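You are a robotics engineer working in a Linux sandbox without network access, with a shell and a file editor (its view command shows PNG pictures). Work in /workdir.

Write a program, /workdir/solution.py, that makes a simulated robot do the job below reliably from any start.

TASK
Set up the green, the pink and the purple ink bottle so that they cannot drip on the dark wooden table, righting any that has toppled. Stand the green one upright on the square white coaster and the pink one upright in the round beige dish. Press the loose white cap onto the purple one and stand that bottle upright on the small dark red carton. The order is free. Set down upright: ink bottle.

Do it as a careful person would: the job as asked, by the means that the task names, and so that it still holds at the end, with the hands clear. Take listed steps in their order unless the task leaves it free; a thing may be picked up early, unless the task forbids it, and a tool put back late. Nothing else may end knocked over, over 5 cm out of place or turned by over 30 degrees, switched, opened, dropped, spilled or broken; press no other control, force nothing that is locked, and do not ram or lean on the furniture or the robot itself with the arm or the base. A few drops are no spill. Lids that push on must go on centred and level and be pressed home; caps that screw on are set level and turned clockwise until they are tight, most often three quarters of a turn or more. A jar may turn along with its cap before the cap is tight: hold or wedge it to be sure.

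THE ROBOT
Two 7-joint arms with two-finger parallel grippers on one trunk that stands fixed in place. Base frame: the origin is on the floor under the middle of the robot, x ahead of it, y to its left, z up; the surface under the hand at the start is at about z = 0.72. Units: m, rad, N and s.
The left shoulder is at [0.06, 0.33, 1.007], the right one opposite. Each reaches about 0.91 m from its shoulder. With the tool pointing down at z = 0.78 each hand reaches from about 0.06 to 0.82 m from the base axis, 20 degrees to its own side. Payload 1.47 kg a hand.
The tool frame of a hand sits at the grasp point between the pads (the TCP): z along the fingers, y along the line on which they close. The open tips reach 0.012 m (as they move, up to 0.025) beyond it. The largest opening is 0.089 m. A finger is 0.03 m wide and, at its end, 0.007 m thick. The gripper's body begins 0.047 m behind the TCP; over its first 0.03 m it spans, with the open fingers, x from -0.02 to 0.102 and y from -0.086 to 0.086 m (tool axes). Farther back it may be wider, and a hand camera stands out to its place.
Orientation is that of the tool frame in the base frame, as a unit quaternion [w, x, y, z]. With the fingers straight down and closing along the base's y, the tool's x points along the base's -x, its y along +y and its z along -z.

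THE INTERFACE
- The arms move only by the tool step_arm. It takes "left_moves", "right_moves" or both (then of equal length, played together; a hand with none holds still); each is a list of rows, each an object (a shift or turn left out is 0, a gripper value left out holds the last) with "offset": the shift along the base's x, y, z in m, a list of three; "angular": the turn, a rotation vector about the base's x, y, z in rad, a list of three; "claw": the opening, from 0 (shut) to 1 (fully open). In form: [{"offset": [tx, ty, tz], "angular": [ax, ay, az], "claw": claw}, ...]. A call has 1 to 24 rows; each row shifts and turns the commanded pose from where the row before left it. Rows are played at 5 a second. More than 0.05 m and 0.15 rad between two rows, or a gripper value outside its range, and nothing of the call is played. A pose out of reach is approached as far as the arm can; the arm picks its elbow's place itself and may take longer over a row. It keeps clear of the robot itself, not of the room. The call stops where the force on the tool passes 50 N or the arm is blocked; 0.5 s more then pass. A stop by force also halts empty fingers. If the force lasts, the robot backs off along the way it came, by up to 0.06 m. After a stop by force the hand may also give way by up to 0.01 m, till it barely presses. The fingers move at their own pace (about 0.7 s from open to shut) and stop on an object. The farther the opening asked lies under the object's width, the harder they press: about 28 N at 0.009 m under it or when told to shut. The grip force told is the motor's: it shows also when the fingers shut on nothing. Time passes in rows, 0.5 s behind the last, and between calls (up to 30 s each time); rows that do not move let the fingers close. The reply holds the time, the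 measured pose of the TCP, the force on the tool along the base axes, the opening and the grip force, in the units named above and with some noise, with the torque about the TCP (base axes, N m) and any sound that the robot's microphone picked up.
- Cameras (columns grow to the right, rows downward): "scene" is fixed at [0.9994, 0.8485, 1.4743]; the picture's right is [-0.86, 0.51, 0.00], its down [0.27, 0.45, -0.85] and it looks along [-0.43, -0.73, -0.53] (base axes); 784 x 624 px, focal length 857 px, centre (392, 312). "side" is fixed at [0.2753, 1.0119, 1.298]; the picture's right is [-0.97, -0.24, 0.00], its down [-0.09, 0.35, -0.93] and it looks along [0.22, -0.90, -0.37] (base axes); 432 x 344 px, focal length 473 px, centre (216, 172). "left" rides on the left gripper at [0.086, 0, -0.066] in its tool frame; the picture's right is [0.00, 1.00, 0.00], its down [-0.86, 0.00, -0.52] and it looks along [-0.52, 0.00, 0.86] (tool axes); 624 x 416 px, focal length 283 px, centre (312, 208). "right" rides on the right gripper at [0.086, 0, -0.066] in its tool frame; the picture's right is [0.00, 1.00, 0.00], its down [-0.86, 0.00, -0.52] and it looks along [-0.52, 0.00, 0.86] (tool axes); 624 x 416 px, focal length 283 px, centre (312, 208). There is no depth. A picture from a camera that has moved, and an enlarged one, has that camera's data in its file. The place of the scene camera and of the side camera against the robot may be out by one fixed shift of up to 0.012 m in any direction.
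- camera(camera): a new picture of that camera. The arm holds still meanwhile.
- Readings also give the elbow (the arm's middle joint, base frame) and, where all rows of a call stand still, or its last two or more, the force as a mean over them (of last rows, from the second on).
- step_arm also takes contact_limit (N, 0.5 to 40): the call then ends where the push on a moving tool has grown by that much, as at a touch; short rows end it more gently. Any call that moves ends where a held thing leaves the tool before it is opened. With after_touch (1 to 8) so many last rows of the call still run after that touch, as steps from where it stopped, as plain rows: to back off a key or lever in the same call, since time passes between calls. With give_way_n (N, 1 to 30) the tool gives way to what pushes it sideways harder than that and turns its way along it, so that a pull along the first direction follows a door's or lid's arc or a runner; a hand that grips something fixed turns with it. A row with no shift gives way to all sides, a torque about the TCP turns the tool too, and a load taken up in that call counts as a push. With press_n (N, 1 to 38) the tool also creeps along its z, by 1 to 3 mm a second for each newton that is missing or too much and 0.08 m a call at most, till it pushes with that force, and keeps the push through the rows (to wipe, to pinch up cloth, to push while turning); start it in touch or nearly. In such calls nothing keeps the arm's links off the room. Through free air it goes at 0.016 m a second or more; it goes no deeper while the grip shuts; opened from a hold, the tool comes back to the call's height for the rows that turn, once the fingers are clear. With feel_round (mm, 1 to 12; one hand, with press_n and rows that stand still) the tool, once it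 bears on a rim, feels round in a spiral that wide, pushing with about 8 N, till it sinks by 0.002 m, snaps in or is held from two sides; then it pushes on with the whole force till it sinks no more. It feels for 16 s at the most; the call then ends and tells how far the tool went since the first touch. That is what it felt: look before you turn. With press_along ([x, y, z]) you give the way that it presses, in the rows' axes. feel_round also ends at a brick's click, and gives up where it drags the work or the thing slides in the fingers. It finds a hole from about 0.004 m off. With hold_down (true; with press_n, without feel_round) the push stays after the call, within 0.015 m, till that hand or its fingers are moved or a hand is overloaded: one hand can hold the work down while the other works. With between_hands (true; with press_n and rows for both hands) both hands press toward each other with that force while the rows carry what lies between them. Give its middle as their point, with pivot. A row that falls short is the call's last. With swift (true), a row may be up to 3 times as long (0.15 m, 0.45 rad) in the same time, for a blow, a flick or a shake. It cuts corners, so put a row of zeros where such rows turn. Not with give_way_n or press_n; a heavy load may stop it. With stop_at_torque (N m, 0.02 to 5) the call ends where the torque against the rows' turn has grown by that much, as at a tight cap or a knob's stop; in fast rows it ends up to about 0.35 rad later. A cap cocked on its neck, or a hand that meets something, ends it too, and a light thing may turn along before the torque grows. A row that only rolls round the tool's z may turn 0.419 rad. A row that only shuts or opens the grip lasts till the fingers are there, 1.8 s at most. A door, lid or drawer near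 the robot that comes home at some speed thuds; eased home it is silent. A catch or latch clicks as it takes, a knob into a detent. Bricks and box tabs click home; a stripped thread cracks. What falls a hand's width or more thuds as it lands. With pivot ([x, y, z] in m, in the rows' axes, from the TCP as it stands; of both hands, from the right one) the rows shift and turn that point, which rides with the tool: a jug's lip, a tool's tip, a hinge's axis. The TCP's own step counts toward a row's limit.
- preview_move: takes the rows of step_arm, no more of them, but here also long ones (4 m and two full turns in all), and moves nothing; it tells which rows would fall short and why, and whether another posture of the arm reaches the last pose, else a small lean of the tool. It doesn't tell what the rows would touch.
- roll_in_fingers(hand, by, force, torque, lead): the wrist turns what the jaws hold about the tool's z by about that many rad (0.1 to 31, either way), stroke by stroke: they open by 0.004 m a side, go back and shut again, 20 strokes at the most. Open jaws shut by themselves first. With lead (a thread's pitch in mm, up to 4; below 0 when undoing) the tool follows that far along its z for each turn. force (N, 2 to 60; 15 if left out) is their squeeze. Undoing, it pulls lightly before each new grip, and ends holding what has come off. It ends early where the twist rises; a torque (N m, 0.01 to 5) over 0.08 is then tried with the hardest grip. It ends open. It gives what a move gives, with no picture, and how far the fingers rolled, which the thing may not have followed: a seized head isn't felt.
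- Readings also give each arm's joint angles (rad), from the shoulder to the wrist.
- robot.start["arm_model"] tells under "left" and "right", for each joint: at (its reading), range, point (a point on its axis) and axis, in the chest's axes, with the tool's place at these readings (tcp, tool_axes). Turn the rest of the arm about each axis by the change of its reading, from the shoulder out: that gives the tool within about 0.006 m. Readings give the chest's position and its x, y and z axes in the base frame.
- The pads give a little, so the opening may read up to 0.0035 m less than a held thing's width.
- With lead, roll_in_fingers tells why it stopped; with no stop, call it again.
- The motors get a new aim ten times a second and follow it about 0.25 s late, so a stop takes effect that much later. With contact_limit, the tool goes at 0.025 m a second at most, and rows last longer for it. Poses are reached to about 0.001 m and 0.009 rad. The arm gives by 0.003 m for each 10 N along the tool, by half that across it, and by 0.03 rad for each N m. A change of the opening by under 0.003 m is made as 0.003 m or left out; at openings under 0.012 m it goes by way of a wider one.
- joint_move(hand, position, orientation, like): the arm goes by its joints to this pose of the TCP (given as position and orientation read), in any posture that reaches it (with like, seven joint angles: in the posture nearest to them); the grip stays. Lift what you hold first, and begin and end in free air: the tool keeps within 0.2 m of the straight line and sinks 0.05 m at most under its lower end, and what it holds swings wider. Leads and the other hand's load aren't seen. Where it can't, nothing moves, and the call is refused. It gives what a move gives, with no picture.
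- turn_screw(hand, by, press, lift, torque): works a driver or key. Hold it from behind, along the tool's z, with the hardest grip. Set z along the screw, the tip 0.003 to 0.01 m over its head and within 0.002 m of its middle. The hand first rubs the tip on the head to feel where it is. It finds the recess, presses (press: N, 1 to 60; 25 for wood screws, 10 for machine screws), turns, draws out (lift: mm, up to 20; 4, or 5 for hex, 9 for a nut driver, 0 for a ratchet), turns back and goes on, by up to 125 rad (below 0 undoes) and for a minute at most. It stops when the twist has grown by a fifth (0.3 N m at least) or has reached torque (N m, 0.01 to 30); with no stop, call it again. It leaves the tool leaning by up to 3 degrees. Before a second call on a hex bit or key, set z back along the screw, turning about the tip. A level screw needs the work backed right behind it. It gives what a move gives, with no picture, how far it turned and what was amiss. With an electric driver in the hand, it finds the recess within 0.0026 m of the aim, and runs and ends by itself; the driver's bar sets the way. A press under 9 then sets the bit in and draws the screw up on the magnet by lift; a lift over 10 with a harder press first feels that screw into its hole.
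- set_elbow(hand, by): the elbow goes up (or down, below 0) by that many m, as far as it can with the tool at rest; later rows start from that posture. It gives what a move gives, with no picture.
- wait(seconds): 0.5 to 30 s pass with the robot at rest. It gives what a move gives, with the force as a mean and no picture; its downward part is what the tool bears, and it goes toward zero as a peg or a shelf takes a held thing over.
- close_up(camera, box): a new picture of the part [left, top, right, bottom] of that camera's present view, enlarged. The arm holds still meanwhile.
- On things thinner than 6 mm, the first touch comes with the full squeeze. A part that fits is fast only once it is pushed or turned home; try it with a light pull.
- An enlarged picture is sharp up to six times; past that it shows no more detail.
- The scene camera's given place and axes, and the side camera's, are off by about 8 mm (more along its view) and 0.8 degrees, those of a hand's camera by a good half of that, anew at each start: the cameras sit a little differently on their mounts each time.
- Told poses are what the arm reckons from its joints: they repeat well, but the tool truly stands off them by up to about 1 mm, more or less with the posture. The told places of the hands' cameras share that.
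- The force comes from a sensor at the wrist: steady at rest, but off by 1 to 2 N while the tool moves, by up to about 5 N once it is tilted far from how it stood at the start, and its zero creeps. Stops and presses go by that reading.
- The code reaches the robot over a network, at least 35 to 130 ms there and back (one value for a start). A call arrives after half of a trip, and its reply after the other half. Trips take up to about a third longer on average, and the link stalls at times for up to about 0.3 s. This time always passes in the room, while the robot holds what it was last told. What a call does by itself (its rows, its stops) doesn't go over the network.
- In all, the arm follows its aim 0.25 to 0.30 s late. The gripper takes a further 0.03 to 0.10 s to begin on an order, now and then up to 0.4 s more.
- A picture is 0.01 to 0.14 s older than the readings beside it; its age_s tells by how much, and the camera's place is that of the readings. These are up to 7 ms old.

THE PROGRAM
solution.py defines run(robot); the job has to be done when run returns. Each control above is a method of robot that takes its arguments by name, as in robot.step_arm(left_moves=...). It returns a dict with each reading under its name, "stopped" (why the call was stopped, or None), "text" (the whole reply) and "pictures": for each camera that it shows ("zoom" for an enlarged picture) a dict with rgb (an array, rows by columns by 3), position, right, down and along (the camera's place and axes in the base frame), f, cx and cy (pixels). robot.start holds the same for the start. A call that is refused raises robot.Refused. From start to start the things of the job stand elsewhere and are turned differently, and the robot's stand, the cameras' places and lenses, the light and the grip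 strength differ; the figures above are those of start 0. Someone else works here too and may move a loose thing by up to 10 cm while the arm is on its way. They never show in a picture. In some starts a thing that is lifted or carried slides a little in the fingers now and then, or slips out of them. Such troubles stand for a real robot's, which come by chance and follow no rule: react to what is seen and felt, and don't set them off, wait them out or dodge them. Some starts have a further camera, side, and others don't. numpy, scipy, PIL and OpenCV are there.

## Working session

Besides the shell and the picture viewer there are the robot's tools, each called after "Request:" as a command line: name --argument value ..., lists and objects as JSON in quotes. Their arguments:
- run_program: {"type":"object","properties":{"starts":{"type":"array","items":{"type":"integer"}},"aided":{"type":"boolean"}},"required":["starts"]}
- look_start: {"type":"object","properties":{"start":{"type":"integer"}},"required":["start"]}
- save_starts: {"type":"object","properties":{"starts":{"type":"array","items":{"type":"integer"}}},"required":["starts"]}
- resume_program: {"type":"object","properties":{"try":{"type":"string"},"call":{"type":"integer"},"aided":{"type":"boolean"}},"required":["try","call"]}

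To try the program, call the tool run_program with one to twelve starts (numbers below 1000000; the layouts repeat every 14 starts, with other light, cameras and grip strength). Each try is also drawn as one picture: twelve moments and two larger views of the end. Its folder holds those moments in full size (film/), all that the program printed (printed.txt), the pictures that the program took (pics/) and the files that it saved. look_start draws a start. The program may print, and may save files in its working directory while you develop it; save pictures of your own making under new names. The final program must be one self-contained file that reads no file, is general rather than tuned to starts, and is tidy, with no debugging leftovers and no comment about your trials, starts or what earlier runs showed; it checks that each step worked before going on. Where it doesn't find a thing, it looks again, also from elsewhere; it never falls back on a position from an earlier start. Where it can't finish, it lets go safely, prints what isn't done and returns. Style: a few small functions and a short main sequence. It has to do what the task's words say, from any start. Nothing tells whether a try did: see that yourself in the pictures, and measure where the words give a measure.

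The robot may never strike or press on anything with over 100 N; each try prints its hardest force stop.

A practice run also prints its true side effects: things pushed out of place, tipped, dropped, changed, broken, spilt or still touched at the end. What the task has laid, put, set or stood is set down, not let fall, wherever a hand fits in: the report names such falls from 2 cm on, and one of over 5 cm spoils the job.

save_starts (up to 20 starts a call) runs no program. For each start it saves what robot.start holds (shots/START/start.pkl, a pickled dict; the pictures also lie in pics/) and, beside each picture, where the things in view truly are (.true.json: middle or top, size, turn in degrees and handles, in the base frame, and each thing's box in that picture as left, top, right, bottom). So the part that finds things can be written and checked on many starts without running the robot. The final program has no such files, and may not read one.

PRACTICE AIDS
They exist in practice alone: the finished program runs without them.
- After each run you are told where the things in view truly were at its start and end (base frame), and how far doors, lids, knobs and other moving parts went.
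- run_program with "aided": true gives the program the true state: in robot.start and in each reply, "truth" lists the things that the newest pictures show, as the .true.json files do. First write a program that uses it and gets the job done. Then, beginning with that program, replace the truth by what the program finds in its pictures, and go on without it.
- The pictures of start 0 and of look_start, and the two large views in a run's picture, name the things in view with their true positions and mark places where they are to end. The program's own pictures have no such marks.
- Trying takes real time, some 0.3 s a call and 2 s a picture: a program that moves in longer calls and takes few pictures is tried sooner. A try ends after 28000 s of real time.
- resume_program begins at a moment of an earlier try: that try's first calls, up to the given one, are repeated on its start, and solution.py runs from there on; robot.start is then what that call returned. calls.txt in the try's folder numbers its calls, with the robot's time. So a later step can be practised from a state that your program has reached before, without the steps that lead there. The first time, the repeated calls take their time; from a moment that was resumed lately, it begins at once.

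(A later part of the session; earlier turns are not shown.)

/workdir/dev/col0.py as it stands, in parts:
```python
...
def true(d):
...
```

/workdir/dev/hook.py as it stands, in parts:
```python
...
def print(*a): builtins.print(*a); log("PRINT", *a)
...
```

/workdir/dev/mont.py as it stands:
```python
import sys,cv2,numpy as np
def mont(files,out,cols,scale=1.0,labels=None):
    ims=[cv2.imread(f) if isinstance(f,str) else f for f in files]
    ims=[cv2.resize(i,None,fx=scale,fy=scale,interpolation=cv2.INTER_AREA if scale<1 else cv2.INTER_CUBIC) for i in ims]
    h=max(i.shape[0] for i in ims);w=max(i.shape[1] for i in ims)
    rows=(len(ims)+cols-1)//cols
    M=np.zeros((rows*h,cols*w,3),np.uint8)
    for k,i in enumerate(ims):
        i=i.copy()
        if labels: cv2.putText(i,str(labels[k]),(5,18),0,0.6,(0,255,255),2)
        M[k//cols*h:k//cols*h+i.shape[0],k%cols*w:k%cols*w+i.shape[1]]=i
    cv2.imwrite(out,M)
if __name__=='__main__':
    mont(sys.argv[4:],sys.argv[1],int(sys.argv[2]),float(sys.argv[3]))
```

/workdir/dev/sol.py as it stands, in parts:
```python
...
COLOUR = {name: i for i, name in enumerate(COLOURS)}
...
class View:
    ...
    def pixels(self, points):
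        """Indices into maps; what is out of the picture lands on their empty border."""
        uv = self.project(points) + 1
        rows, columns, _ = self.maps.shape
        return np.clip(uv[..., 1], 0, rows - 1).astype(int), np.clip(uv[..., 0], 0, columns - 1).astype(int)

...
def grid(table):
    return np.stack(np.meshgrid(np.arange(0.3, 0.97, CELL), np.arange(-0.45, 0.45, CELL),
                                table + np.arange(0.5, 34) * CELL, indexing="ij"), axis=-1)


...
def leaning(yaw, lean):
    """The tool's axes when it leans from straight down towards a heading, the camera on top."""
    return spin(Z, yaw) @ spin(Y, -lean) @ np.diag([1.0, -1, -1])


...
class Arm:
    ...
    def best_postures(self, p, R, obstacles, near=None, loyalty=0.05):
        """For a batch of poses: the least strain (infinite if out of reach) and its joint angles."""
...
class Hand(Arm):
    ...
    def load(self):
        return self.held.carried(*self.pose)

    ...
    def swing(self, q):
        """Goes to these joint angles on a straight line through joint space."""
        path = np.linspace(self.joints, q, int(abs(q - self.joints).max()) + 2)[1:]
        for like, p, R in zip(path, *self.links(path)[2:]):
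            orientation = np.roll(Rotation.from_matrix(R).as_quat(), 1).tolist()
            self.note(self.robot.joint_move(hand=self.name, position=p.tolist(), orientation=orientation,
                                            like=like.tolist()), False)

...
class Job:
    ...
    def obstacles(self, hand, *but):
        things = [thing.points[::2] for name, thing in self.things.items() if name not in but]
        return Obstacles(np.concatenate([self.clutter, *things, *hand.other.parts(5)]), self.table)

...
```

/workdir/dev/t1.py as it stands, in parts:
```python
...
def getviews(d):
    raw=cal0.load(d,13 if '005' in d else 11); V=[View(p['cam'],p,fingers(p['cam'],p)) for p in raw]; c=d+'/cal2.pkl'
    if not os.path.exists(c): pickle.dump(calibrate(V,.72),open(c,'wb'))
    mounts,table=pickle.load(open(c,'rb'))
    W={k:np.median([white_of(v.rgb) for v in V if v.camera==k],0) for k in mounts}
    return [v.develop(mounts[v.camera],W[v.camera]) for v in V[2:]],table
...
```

Request:
resume_program --try "009_start28" --call 117

```text
start 28: the program ran to its end; ended at 156 s after 15 calls; force stops 1, the hardest at 68 N; side effects: ink refill is still touched; picture: runs/011_start28/film.png
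truly, at the start (base frame, m): ink refill middle [0.62, 0.097, 0.79], turned -180.0 degrees; coaster blank middle [0.495, -0.184, 0.722], turned -127.0 degrees; ink refill middle [0.691, 0.017, 0.734], turned -106.0 degrees; sorting dish middle [0.471, 0.127, 0.738], turned -170.0 degrees; ink refill middle [0.622, -0.04, 0.765], turned 27.0 degrees; gems carton middle [0.798, 0.045, 0.75], turned 148.0 degrees; ink refill cap middle [0.62, 0.097, 0.841], turned -180.0 degrees; ink refill cap middle [0.625, -0.2, 0.825], turned 180.0 degrees; packing tape middle [0.495, 0.285, 0.744], turned 180.0 degrees; ink refill middle [0.625, -0.2, 0.769], turned 180.0 degrees; storage box middle [0.66, -0.2, 0.795], turned 180.0 degrees; ink refill cap middle [0.53, 0.03, 0.731], turned 180.0 degrees; rubber stamp middle [0.64, 0.09, 0.735], turned 180.0 degrees; paper pad middle [0.764, 0.219, 0.75], turned 179.0 degrees; paper pad middle [0.76, 0.223, 0.738], turned 178.0 degrees; lid middle [0.785, -0.19, 0.814], turned 180.0 degrees
truly, at the end (base frame, m): ink refill middle [0.62, 0.097, 0.79], turned -180.0 degrees; coaster blank middle [0.495, -0.184, 0.722], turned -127.0 degrees; ink refill middle [0.691, 0.016, 0.937], turned -107.0 degrees; sorting dish middle [0.471, 0.127, 0.738], turned -170.0 degrees; ink refill middle [0.623, -0.039, 0.765], turned 27.0 degrees; gems carton middle [0.798, 0.045, 0.75], turned 148.0 degrees; ink refill cap middle [0.745, 0.0, 0.936], turned -107.0 degrees; ink refill cap middle [0.623, -0.039, 0.821], turned 151.0 degrees; ink refill cap middle [0.62, 0.097, 0.841], turned -180.0 degrees; rubber stamp middle [0.64, 0.09, 0.735], turned 180.0 degrees; lid middle [0.785, -0.19, 0.814], turned 180.0 degrees; ink refill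 cap middle [0.625, -0.2, 0.825], turned 180.0 degrees; storage box middle [0.66, -0.2, 0.795], turned 180.0 degrees; button jar middle [0.785, -0.19, 0.769], turned 180.0 degrees; packing tape middle [0.495, 0.285, 0.744], turned 180.0 degrees; ink refill middle [0.625, -0.2, 0.769], turned 180.0 degrees
0 -0.6 ok [ 0.785 -0.421  0.959] [-0.079  1.065 -0.038  0.483  0.291  1.48   0.63 ] stopped (right hand): the force on the tool passed its limit at 68 N (the readings are from after the stop); the commanded pose is now the measured one 2.4
   back ok [0.71  0.004 0.959] [0.389 1.068 0.037 0.48  0.213 1.464 0.67 ] None 2.4
1 -0.6 ok [ 0.618 -0.034  1.378] [0.379 0.452 0.051 0.513 0.211 1.45  0.667] None 2.5
   back ok [0.71  0.004 0.959] [0.382 1.016 0.058 0.578 0.194 1.414 0.663] None 3.3
3 0.7 ok [ 0.595 -0.045  0.993] [ 0.401  0.529 -0.009  1.255  0.253  1.429  0.651] None 3.3
   back ok [0.71  0.004 0.959] [0.396 1.035 0.009 0.543 0.237 1.435 0.66 ] None 2.7
4 0.7 ok [0.659 0.127 1.048] [0.391 1.054 0.026 0.508 0.918 1.442 0.674] None 3.1
   back ok [0.71  0.004 0.959] [ 0.408  1.045 -0.037  0.524  0.274  1.447  0.654] None 2.9
4 -0.7 ok [ 0.771 -0.143  0.975] [ 0.401  1.033 -0.014  0.546 -0.442  1.431  0.653] None 2.9
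   back ok [0.71  0.004 0.959] [ 0.401  1.023 -0.01   0.564  0.255  1.428  0.649] None 3.8
5 -0.7 ok [0.838 0.025 1.079] [ 0.407  1.023 -0.03   0.569  0.279  0.728  0.644] None 2.9
   back ok [0.71  0.004 0.959] [0.398 0.991 0.002 0.621 0.244 1.396 0.648] None 2.7
6 0.7 ok [0.71  0.004 0.959] [ 0.421  1.011 -0.075  0.59   0.311  1.417  1.333] None 2.7
   back ok [0.71  0.004 0.959] [0.391 1.051 0.014 0.513 0.234 1.452 0.66 ] None 2.7
6 -1.5 refused [0.71  0.004 0.959] 0.3
```

```bash
cd /workdir && ls runs/011_start28/film; python - <<'E'
import cv2,numpy as np,glob
a=[cv2.imread(f) for f in ['runs/009_start28/pics/'+x for x in sorted(__import__('os').listdir('runs/009_start28/pics')) if x.endswith('.png')][:14]]
print([x for x in sorted(__import__('os').listdir('runs/009_start28/pics')) if x.endswith('.png')][:14])
E
```

```text
00_130s.png
01_130s.png
02_138s.png
03_138s.png
04_138s.png
05_146s.png
06_146s.png
07_154s.png
08_154s.png
09_154s.png
10_156s.png
11_156s.png
['000_left.png', '000_right.png', '000_scene.png', '000_side.png', '010_left.png', '013_left.png', '018_left.png', '021_left.png', '026_right.png', '030_right.png', '035_right.png', '038_right.png', '039_scene.png', '044_left.png']
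```

```bash
cd /workdir && python - <<'E'
import cv2,numpy as np
P='runs/009_start28/pics/'
a=[cv2.resize(cv2.imread(P+f),(624,416)) for f in ['000_right.png','000_side.png','010_left.png','021_left.png']]
cv2.imwrite('dev/m0.png',np.vstack([np.hstack(a[:2]),np.hstack(a[2:])]))
E
cat shots/0/pics/000_side.true.json | python -c "
import json,sys
T=json.load(sys.stdin)
for t in (T if isinstance(T,list) else T.get('things',T)): print(t.get('name'),t.get('centre'),t.get('size'))
"
```

```text
ink refill [0.62, 0.097, 0.79] [0.031, 0.031, 0.08]
coaster blank [0.495, -0.184, 0.722] [0.095, 0.095, 0.004]
ink refill [0.691, 0.017, 0.734] [0.027, 0.027, 0.09]
sorting dish [0.471, 0.127, 0.738] [0.096, 0.094, 0.036]
ink refill [0.622, -0.04, 0.765] [0.027, 0.027, 0.09]
gems carton [0.798, 0.045, 0.75] [0.08, 0.07, 0.06]
ink refill cap [0.625, -0.2, 0.825] [0.015, 0.015, 0.022]
ink refill [0.625, -0.2, 0.769] [0.027, 0.027, 0.09]
ink refill cap [0.62, 0.097, 0.841] [0.015, 0.015, 0.022]
storage box [0.66, -0.2, 0.795] [0.15, 0.12, 0.15]
packing tape [0.495, 0.285, 0.744] [0.112, 0.112, 0.048]
ink refill cap [0.53, 0.03, 0.731] [0.015, 0.015, 0.022]
lid [0.785, -0.19, 0.814] [0.044, 0.044, 0.015]
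rubber stamp [0.64, 0.09, 0.735] [0.06, 0.036, 0.03]
```

View /workdir/dev/m0.png

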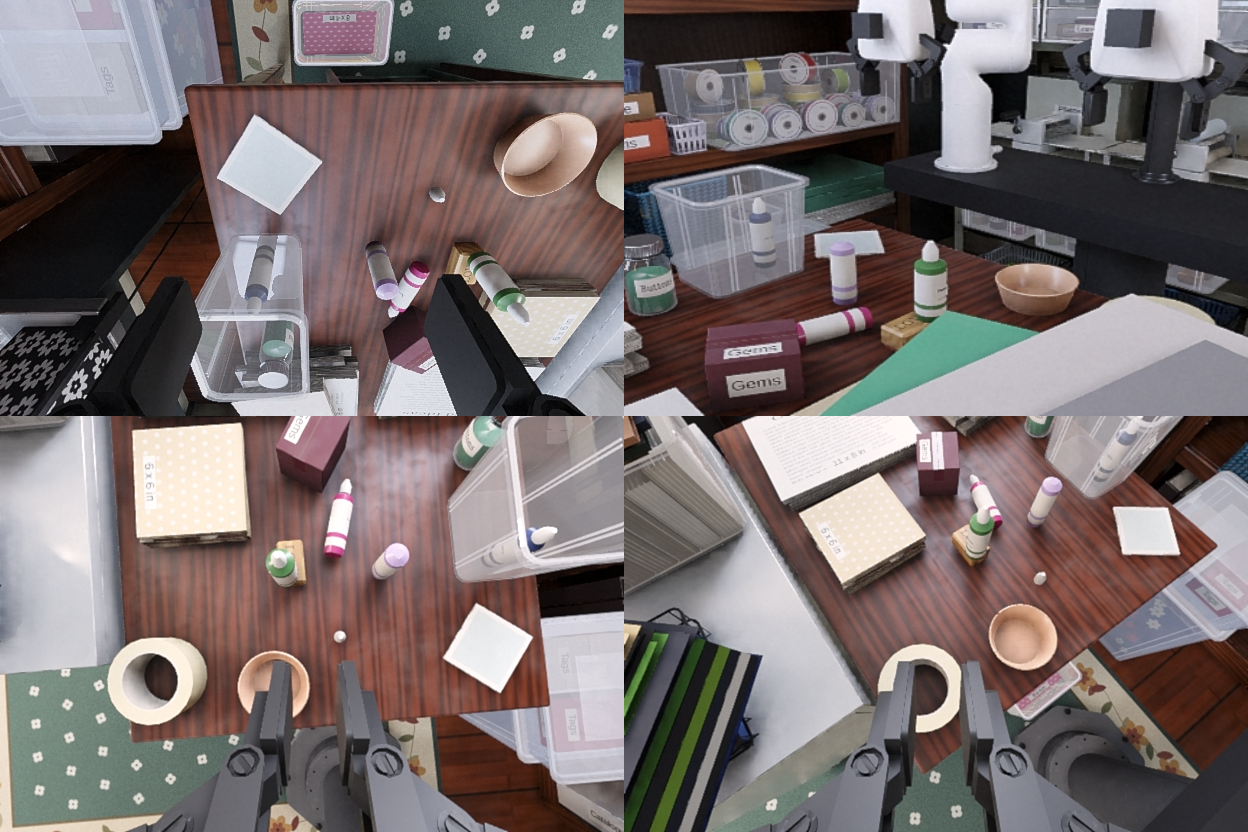

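```bash
cd /workdir/dev && cat > room.py <<'E'
import json,glob,sys,itertools,cv2,numpy as np
P=sys.argv[1]; V=[]
for f in sorted(glob.glob(P+'/*.png')):
    if 'zoom' in f: continue
    try: J=json.load(open(f[:-4]+'.json'))
    except Exception: continue
    p=np.array(J['position']); R=np.column_stack([J['right'],J['down'],J['along']])
    if any(np.linalg.norm(p-v[0])<.02 and abs(R-v[1]).max()<.1 for v in V): continue
    g=cv2.imread(f,0); g=cv2.createCLAHE(3,(6,6)).apply(cv2.resize(g,None,fx=2,fy=2,interpolation=cv2.INTER_CUBIC))
    k,d=cv2.SIFT_create(contrastThreshold=.015).detectAndCompute(g,None)
    uv=np.array([x.pt for x in k])/2+.25
    r=np.c_[(uv-[J['cx'],J['cy']])/J['f'],np.ones(len(uv))]@R.T; r/=np.linalg.norm(r,axis=1,keepdims=True)
    V.append((p,R,r,d,f))
print(len(V)); pts=[]
for a,b in itertools.combinations(V,2):
    base=b[0]-a[0]
    if np.linalg.norm(base)<.06: continue
    m=[(x.queryIdx,x.trainIdx) for x,y in cv2.BFMatcher().knnMatch(a[3],b[3],k=2) if x.distance<.68*y.distance]
    if not m: continue
    i,j=np.array(m).T; u,w=a[2][i],b[2][j]; n=np.cross(u,w); nn=np.linalg.norm(n,axis=1)
    miss=(n@base)/nn; s=(np.cross(base,w)*n).sum(1)/nn**2; t=(np.cross(base,u)*n).sum(1)/nn**2
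    ok=(abs(miss)<.008)&(nn>.1)&(s>.2)&(t>.2)
    pts+=list(a[0]+s[ok,None]*u[ok])
pts=np.array(pts); np.save('room.npy',pts)
im=np.full((900,1000,3),255,np.uint8)
for x in np.arange(-.4,1.4,.1): cv2.line(im,(0,int(700-x*500)),(1000,int(700-x*500)),(220,)*3); cv2.putText(im,'%.1f'%x,(0,int(700-x*500)),0,.4,(0,0,0))
for y in np.arange(-1,1,.1): cv2.line(im,(int(500-y*500),0),(int(500-y*500),900),(220,)*3); cv2.putText(im,'%.1f'%y,(int(500-y*500),890),0,.4,(0,0,0))
for p in pts[np.argsort(pts[:,2])]:
    if p[2]>.7: cv2.circle(im,(int(500-p[1]*500),int(700-p[0]*500)),2,[(200,200,200),(0,180,0),(255,0,0),(0,0,255),(255,0,255)][np.searchsorted([.8,.9,1.0,1.15],p[2])],-1)
cv2.imwrite('m0.png',im)
E
python room.py ../runs/009_start28/pics
```

```text
25
```

View /workdir/dev/m0.png

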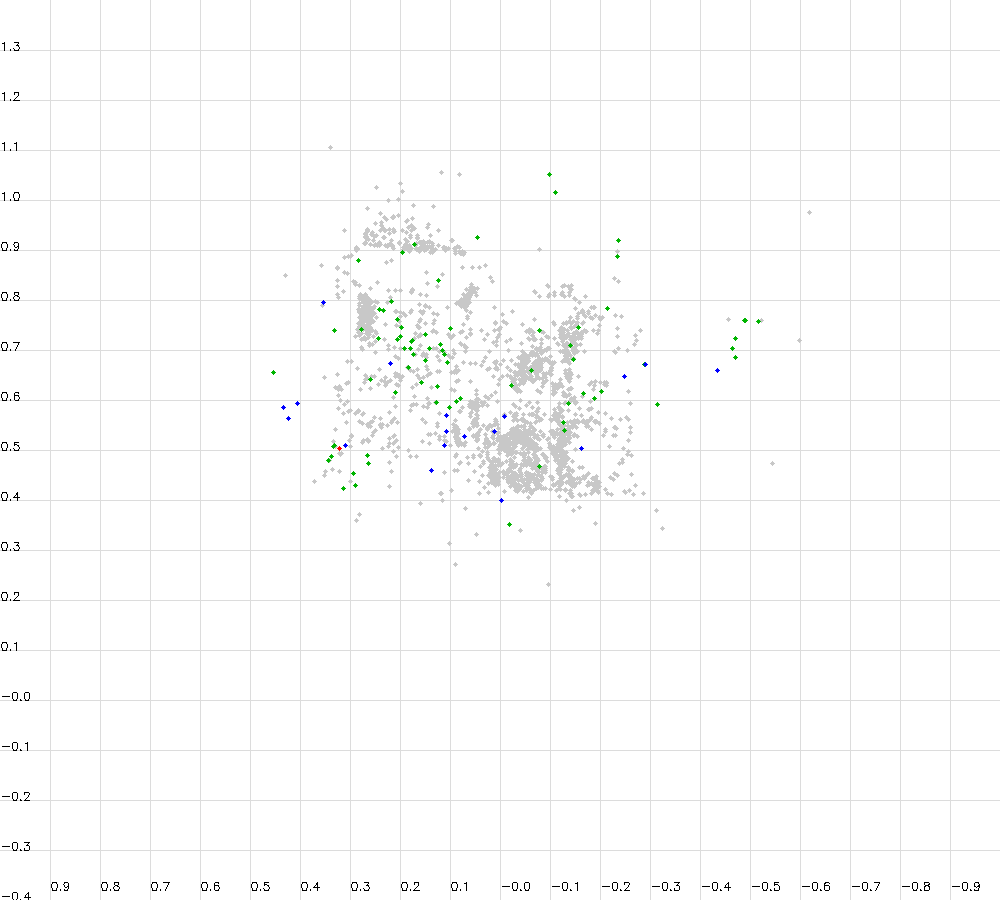

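```bash
cd /workdir/dev && cat > x2.py <<'E'

def run(robot):
    j=Job(robot); np.set_printoptions(precision=2,suppress=True)
    def go(h,p,R):
        c,q=h.best_postures(np.array([p]),R[None],j.obstacles(h),h.joints,.3)
        try: h.swing(q[0])
        except Exception as e: print(e,c,q)
    for h in j.hands: go(h,[.3,.27*h.sign,1.05],leaning(0,.2))
    for h in j.hands:
        s=h.sign
        for x,y,z,yaw,lean in [(.55,.1,1.15,-1.0,1.4),(.62,.05,1.2,-1.3,1.5),(.7,.1,1.12,-1.5,1.5),(.6,.0,1.08,-1.5,1.55),(.52,.0,1.2,-1.3,1.5)]:
            go(h,[x,s*y,z],leaning(s*yaw,lean)); robot.camera(camera=h.name)
        go(h,[.45,.29*h.sign,1.05],leaning(-.6*s,.85))
        go(h,[.3,.27*h.sign,1.05],leaning(0,.2))
E
cat sol.py x2.py > ../solution.py
```

```text
(no output)
```

Request:
run_program --starts '[0]' --aided true

```text
start 0: the program ran to its end; ended at 51 s after 41 calls; force stops 0; side effects: none; picture: runs/012_start0/film.png
truly, at the start (base frame, m): ink refill middle [0.62, 0.097, 0.79], turned -180.0 degrees; coaster blank middle [0.495, -0.184, 0.722], turned -127.0 degrees; ink refill middle [0.691, 0.017, 0.734], turned -106.0 degrees; sorting dish middle [0.471, 0.127, 0.738], turned -170.0 degrees; ink refill middle [0.622, -0.04, 0.765], turned 27.0 degrees; gems carton middle [0.798, 0.045, 0.75], turned 148.0 degrees; ink refill cap middle [0.625, -0.2, 0.825], turned 180.0 degrees; ink refill middle [0.625, -0.2, 0.769], turned 180.0 degrees; ink refill cap middle [0.62, 0.097, 0.841], turned -180.0 degrees; storage box middle [0.66, -0.2, 0.795], turned 180.0 degrees; packing tape middle [0.495, 0.285, 0.744], turned 180.0 degrees; ink refill cap middle [0.53, 0.03, 0.731], turned 180.0 degrees; lid middle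 [0.785, -0.19, 0.814], turned 180.0 degrees; rubber stamp middle [0.64, 0.09, 0.735], turned 180.0 degrees
truly, at the end (base frame, m): ink refill middle [0.62, 0.097, 0.79], turned -180.0 degrees; coaster blank middle [0.495, -0.184, 0.722], turned -127.0 degrees; ink refill middle [0.691, 0.017, 0.734], turned -106.0 degrees; sorting dish middle [0.471, 0.127, 0.738], turned -170.0 degrees; ink refill middle [0.622, -0.04, 0.765], turned 27.0 degrees; gems carton middle [0.798, 0.045, 0.75], turned 148.0 degrees; packing tape middle [0.495, 0.285, 0.744], turned 180.0 degrees; ink refill cap middle [0.625, -0.2, 0.825], turned 180.0 degrees; ink refill cap middle [0.62, 0.097, 0.841], turned -180.0 degrees; ink refill middle [0.625, -0.2, 0.769], turned 180.0 degrees
truly, parts that move: clamp lamp power switch slides from 0 (shut) to 14 (open) mm: 0 at the start, 0 to 0 on the way, 0 at the end
```

```bash
cd /workdir/dev && python room.py ../runs/012_start0/pics; ls ../runs/012_start0/pics/*.png | wc -l; python - <<'E'
import cv2,numpy as np,glob
F=[f for f in sorted(glob.glob('/workdir/runs/012_start0/pics/*.png')) if '000_' not in f]; print(F)
a=[cv2.imread(F[i]) for i in (1,3,6,8)]
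cv2.imwrite('m1.png',np.vstack([np.hstack(a[:2]),np.hstack(a[2:])]))
E
```

```text
14
14
['/workdir/runs/012_start0/pics/014_left.png', '/workdir/runs/012_start0/pics/017_left.png', '/workdir/runs/012_start0/pics/019_left.png', '/workdir/runs/012_start0/pics/022_left.png', '/workdir/runs/012_start0/pics/024_left.png', '/workdir/runs/012_start0/pics/034_right.png', '/workdir/runs/012_start0/pics/037_right.png', '/workdir/runs/012_start0/pics/040_right.png', '/workdir/runs/012_start0/pics/042_right.png', '/workdir/runs/012_start0/pics/044_right.png']
```

View /workdir/dev/m0.png

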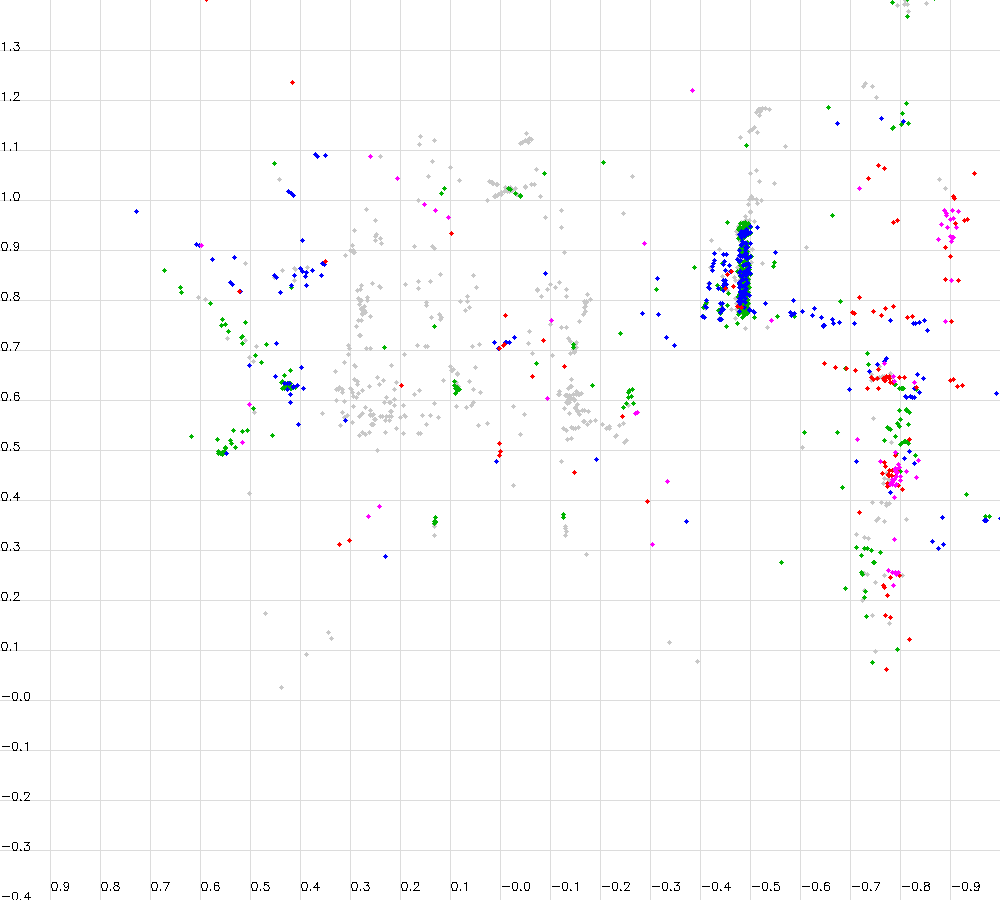

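View /workdir/dev/m1.png

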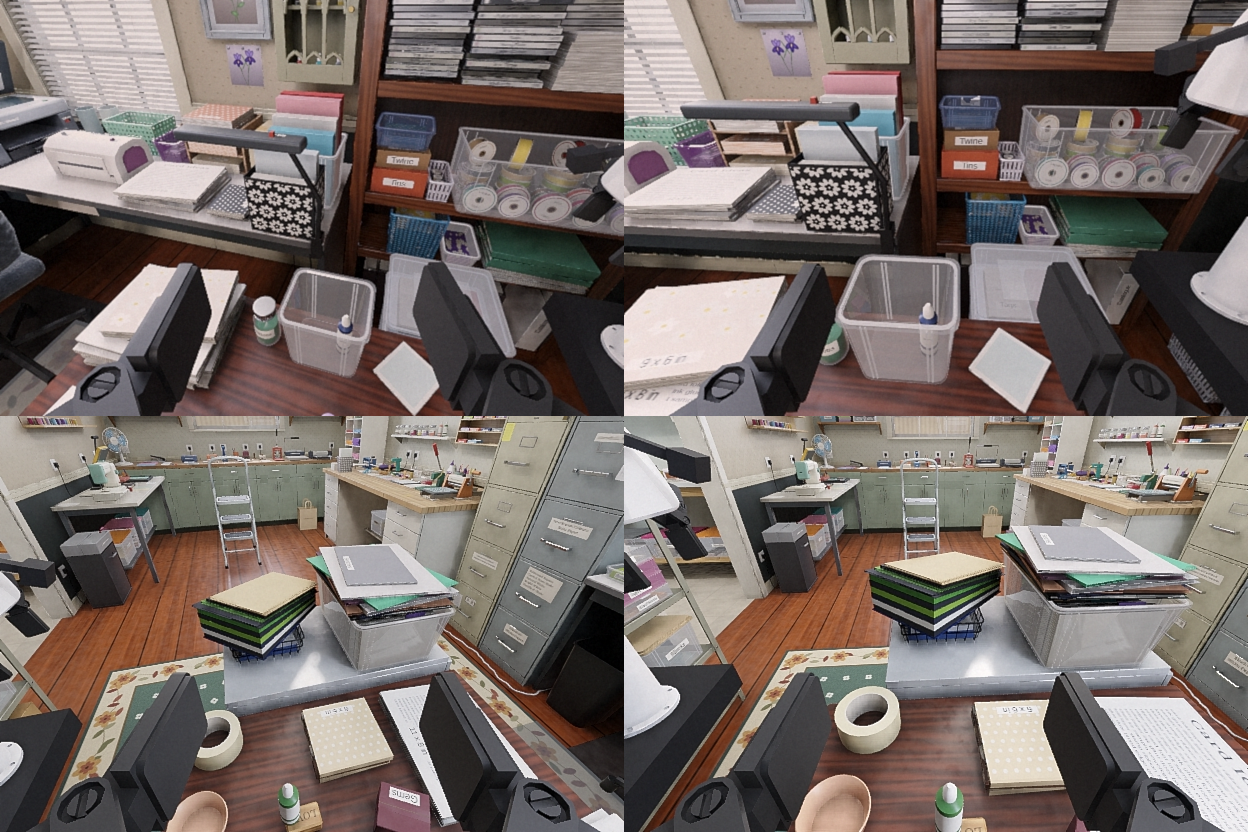

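```bash
cd /workdir/dev && python - <<'E'
import json,numpy as np
np.set_printoptions(precision=3,suppress=True)
def ray(f,u,v):
    J=json.load(open('/workdir/runs/012_start0/pics/'+f+'.json')); R=np.column_stack([J['right'],J['down'],J['along']])
    d=R@[(u-J['cx'])/J['f'],(v-J['cy'])/J['f'],1]; return np.array(J['position']),d/np.linalg.norm(d)
def tri(*rs):
    A=sum(np.eye(3)-np.outer(d,d) for p,d in rs); b=sum((np.eye(3)-np.outer(d,d))@p for p,d in rs); x=np.linalg.solve(A,b)
    return x,max(np.linalg.norm(np.cross(x-p,d)) for p,d in rs).round(3)
for n,a,b in [('head far',(175,133),(58,108)),('head near',(305,145),(234,112)),('post base',(318,250),(263,225)),('post knee',(321,190),(257,170)),('shelf post',(362,180),(305,180))]:
    print(n,tri(ray('017_left',*a),ray('022_left',*b)))
for n,a,b in [('stack corner near',(252,609-416),(948-624,584-416)),('stack left',(198,606-416),(869-624,564-416)),('stack right',(316,578-416),(1003-624,561-416)),('white sheet',(345,599-416),(1040-624,570-416)),('white sheet r',(448,591-416),(1184-624,569-416))]:
    print(n,tri(ray('037_right',*a),ray('042_right',*b)))
E
python - <<'E'
import json,glob
import numpy as np
seen={}
for s in range(14):
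    for f in glob.glob('/workdir/shots/%d/pics/*.true.json'%s):
        T=json.load(open(f))
        for t in (T if isinstance(T,list) else T.get('things',T)):
            if t['name'] in ('storage box','packing tape','button jar','lid') or 'lamp' in t['name'] or 'folder' in t['name']:
                seen.setdefault(t['name'],{})[s]=t['centre']
for n,v in seen.items(): print(n,{k:tuple(np.round(c,2).tolist()) for k,c in v.items()})
E
```

```text
head far (array([ 1.097, -0.437,  1.047]), np.float64(0.001))
head near (array([ 0.784, -0.478,  1.036]), np.float64(0.001))
post base (array([ 0.693, -0.264,  0.928]), np.float64(0.004))
post knee (array([ 0.75 , -0.488,  0.913]), np.float64(0.003))
shelf post (array([ 0.728, -1.413,  0.434]), np.float64(0.013))
stack corner near (array([0.635, 0.406, 0.966]), np.float64(0.02))
stack left (array([0.508, 0.45 , 0.979]), np.float64(0.001))
stack right (array([0.841, 0.691, 0.889]), np.float64(0.0))
white sheet (array([0.819, 0.4  , 0.977]), np.float64(0.003))
white sheet r (array([1.043, 0.35 , 0.991]), np.float64(0.004))
storage box {0: (0.66, -0.2, 0.8), 1: (0.66, -0.2, 0.8), 2: (0.66, -0.2, 0.8), 4: (0.66, -0.15, 0.8), 5: (0.71, -0.25, 0.8), 6: (0.66, -0.25, 0.8), 8: (0.66, -0.2, 0.8), 9: (0.66, -0.15, 0.8), 11: (0.66, -0.2, 0.8), 12: (0.66, -0.25, 0.8), 13: (0.66, -0.15, 0.8)}
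packing tape {0: (0.5, 0.28, 0.74), 1: (0.5, 0.28, 0.74), 2: (0.5, 0.28, 0.74), 3: (0.55, 0.24, 0.74), 4: (0.5, 0.34, 0.74), 5: (0.55, 0.24, 0.74), 6: (0.5, 0.24, 0.74), 8: (0.5, 0.28, 0.74), 9: (0.5, 0.34, 0.74), 11: (0.5, 0.28, 0.74), 12: (0.5, 0.24, 0.74), 13: (0.5, 0.34, 0.74)}
lid {0: (0.78, -0.19, 0.81), 1: (0.78, -0.19, 0.81), 2: (0.78, -0.19, 0.81), 4: (0.78, -0.14, 0.81), 6: (0.78, -0.24, 0.81), 8: (0.78, -0.19, 0.81), 13: (0.78, -0.14, 0.81)}
button jar {4: (0.78, -0.14, 0.77), 6: (0.78, -0.24, 0.77)}
file folder {7: (0.68, 0.6, 0.91), 9: (0.65, 0.64, 0.9), 11: (0.65, 0.59, 0.9)}
```

```bash
cd /workdir/dev && cat t5.py; cat t1.py | head -60; ls /workdir/runs/005_start28 /workdir/runs/006_start33
```

```text
import sys; sys.path.insert(0,'/workdir/dev')
import t1,col0,time,pickle,os,sol
from sol import *
class Fake:
    class Refused(Exception): pass
    def __init__(s):
        s.start={}
        for h,g in SIGN.items():
            s.start[h+'_position']=[.44,.28*g,1.03]; s.start[h+'_orientation']=np.roll(Rotation.from_matrix(leaning(-g*.61,.87)).as_quat(),1); s.start[h+'_gripper_width']=.02; s.start[h+'_joint angles']=[-.7,-.3,.2,2.5,-2,-.9,1.3]
    def preview_move(s,**k): return {}
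def desc(pl):
    if pl is None: return 'none'
    g=pl.grip; al=np.degrees(np.arctan2(g.axis[0],-g.axis[2])); h=-(g.p-Z*.007)@g.axis
    hd=lambda R: np.degrees(np.arctan2(R[0,1],-R[1,1]))
    return '%s %.1f a%d h%d hd%d/%d gap%d/%d'%(pl.hand.name[0],pl.cost,round(al),round(h*1e3),hd(pl.taking.R),hd(pl.setting.R),pl.taking.gap*1e3,pl.setting.gap*1e3)
for d in [col0.RUNS[int(i)] for i in sys.argv[1:]] or col0.RUNS:
    j=Job(Fake()); c=d+'/world.pkl'
    if not os.path.exists(c):
        V,table=t1.getviews(d); cells=grid(table); vol=colour_volume(V,cells); T={}
        for n,s in SHAPES.items(): T[n]=find(n,s,V,vol,cells,table,list(T.values()))
        pickle.dump((table,{n:(t.p,t.R) for n,t in T.items()},carve(V,cells,T.values())),open(c,'wb'))
    j.table,T,(j.clutter,j.free_spot)=pickle.load(open(c,'rb')); j.things={n:Thing(n,SHAPES[n],*t) for n,t in T.items()}; t0=time.time(); o=d[-7:]
    for n,s in (('pink','dish'),('green','coaster'),('cap','purple'),('purple','carton')):
        if n=='purple': j.things[n].shape=CAPPED_PURPLE
        o+=' | '+n[:3]+' '+desc(j.best_plan(j.things[n],s))
    j.things['purple'].shape=SHAPES['purple']; w=j.pressing_way()
    print(o,'| press %.1f'%w.cost,len(j.clutter),j.free_spot[:2].round(2),'t%.0f'%(time.time()-t0),flush=True)
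import sys,time,pickle,glob,os; sys.path.insert(0,'/workdir/dev')
from sol import *
from dd import fingers
import col0,cal0
def getviews(d):
    raw=cal0.load(d,13 if '005' in d else 11); V=[View(p['cam'],p,fingers(p['cam'],p)) for p in raw]; c=d+'/cal2.pkl'
    if not os.path.exists(c): pickle.dump(calibrate(V,.72),open(c,'wb'))
    mounts,table=pickle.load(open(c,'rb'))
    W={k:np.median([white_of(v.rgb) for v in V if v.camera==k],0) for k in mounts}
    return [v.develop(mounts[v.camera],W[v.camera]) for v in V[2:]],table
if __name__=='__main__':
  for d in [col0.RUNS[int(i)] for i in sys.argv[1:]] or col0.RUNS:
    t0=time.time(); V,table=getviews(d); T=col0.true(d); cells=grid(table); vol=colour_volume(V,cells); t1=time.time(); known=[]; o='%s %.4f'%(d[-7:],table)
    for n,s in SHAPES.items():
        t=find(n,s,V,vol,cells,table,known); known.append(t); tr=T[n]
        if n in col0.SH: e=(t.middle-(tr[0]+tr[1]*s.height/2))*1e3; ang=np.degrees(np.arccos(min(1,t.axis@tr[1])))
        else: e=(t.p-tr[0])*1e3; ang=(np.degrees(np.arctan2(t.R[1,0],t.R[0,0])-tr[1])+45)%90-45 if n!='dish' else 0
        o+='|%s %.1f %.1f %.1f %d° %.2f'%(n[:3],*e,ang,merit(t,V))
    print(o,'t %.0f %.0f'%(t1-t0,time.time()-t1),flush=True)
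/workdir/runs/005_start28:
cal.pkl
cal2.pkl
calls.txt
film
film.png
log.txt
pics
printed.txt
solution.py
truth.json
v001_left.pkl
v002_right.pkl
v003_left.pkl
v004_left.pkl
v005_left.pkl
v006_left.pkl
v007_left.pkl
v008_right.pkl
v009_right.pkl
v010_right.pkl
v011_right.pkl
v012_right.pkl
v013_scene.pkl
v014_right_caphover.pkl
v015_zoomright_caphover.pkl
v016_right_capheld.pkl
v017_zoomright_capheld.pkl
v018_right_capset.pkl
v019_zoomright_capset.pkl
v020_right_end.pkl
world.pkl

/workdir/runs/006_start33:
cal.pkl
cal2.pkl
calls.txt
film
film.png
log.txt
pics
printed.txt
solution.py
truth.json
v001_left.pkl
v002_right.pkl
v003_left.pkl
v004_left.pkl
v005_left.pkl
v006_left.pkl
v007_right.pkl
v008_right.pkl
v009_right.pkl
v010_right.pkl
v011_scene.pkl
v012_scene_ho.pkl
world.pkl
```

```bash
cd /workdir/dev && cat > t7.py <<'E'
import t1,col0
from sol import *
from mont import mont
ims=[]
for d in col0.RUNS:
    V,tab=t1.getviews(d); cells=grid(tab)[:,:,:1]
    table=np.array([view.maps[(*view.pixels(cells), COLOUR["table"])] for view in V]); seen=(table!=0).sum(0)
    bare = ndimage.binary_opening((table[..., 0] > 0).sum(0) >= np.maximum(3, seen[..., 0] / 2), np.ones((3, 3)))
    y=cells[bare][:,0,1]; x=cells[bare][:,0,0]; T=col0.true(d)
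    print(d[-7:],'y %.3f %.3f  pct %.3f %.3f x %.3f'%(y.min(),y.max(),*np.percentile(y,[.5,99.5]),x.min()),{n:np.round(T[n][0][:2],2).tolist() for n in ('coaster','dish','carton','purple')})
    ims.append(np.uint8(bare[::-1,::-1]*255))
ims+= [ims[0]*0]*(-len(ims)%5)
cv2.imwrite('m0.png',np.vstack([np.hstack(ims[i:i+5]) for i in range(0,len(ims),5)]))
E
python t7.py
```

```text
start28 y -0.275 0.345  pct -0.265 0.345 x 0.405 {'coaster': [0.5, -0.18], 'dish': [0.47, 0.13], 'carton': [0.8, 0.04], 'purple': [0.62, -0.04]}
start29 y -0.370 0.345  pct -0.295 0.345 x 0.405 {'coaster': [0.52, -0.05], 'dish': [0.46, 0.14], 'carton': [0.75, 0.05], 'purple': [0.52, -0.21]}
start30 y -0.350 0.345  pct -0.270 0.345 x 0.405 {'coaster': [0.54, -0.08], 'dish': [0.52, 0.12], 'carton': [0.78, 0.08], 'purple': [0.53, -0.19]}
start31 y -0.355 0.295  pct -0.315 0.295 x 0.455 {'coaster': [0.56, -0.11], 'dish': [0.51, 0.07], 'carton': [0.75, -0.09], 'purple': [0.48, -0.3]}
start32 y -0.355 0.390  pct -0.215 0.390 x 0.405 {'coaster': [0.66, -0.02], 'dish': [0.48, 0.19], 'carton': [0.79, 0.13], 'purple': [0.44, -0.13]}
start33 y -0.315 0.290  pct -0.310 0.290 x 0.455 {'coaster': [0.71, -0.13], 'dish': [0.54, 0.09], 'carton': [0.8, 0.03], 'purple': [0.57, -0.11]}
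start34 y -0.315 0.290  pct -0.310 0.290 x 0.405 {'coaster': [0.55, -0.11], 'dish': [0.51, 0.09], 'carton': [0.76, -0.02], 'purple': [0.48, -0.02]}
start35 y -0.380 0.340  pct -0.260 0.340 x 0.405 {'coaster': [0.47, -0.08], 'dish': [0.49, 0.14], 'carton': [0.75, -0.06], 'purple': [0.55, -0.2]}
start36 y -0.265 0.345  pct -0.260 0.340 x 0.405 {'coaster': [0.59, -0.07], 'dish': [0.44, 0.13], 'carton': [0.7, -0.04], 'purple': [0.43, -0.16]}
start37 y -0.220 0.395  pct -0.215 0.390 x 0.405 {'coaster': [0.5, 0.0], 'dish': [0.47, 0.19], 'carton': [0.8, 0.09], 'purple': [0.57, 0.02]}
start39 y -0.360 0.340  pct -0.260 0.340 x 0.405 {'coaster': [0.45, -0.11], 'dish': [0.47, 0.13], 'carton': [0.75, 0.03], 'purple': [0.61, -0.04]}
start40 y -0.380 0.295  pct -0.315 0.290 x 0.405 {'coaster': [0.63, -0.1], 'dish': [0.53, 0.1], 'carton': [0.78, -0.09], 'purple': [0.48, -0.13]}
start41 y -0.385 0.390  pct -0.299 0.390 x 0.405 {'coaster': [0.48, -0.03], 'dish': [0.48, 0.17], 'carton': [0.67, -0.02], 'purple': [0.44, -0.15]}
start43 y -0.265 0.340  pct -0.261 0.340 x 0.405 {'coaster': [0.52, -0.05], 'dish': [0.46, 0.14], 'carton': [0.75, 0.05], 'purple': [0.52, -0.21]}
start45 y -0.380 0.290  pct -0.310 0.290 x 0.455 {'coaster': [0.56, -0.11], 'dish': [0.51, 0.07], 'carton': [0.75, -0.09], 'purple': [0.48, -0.3]}
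```

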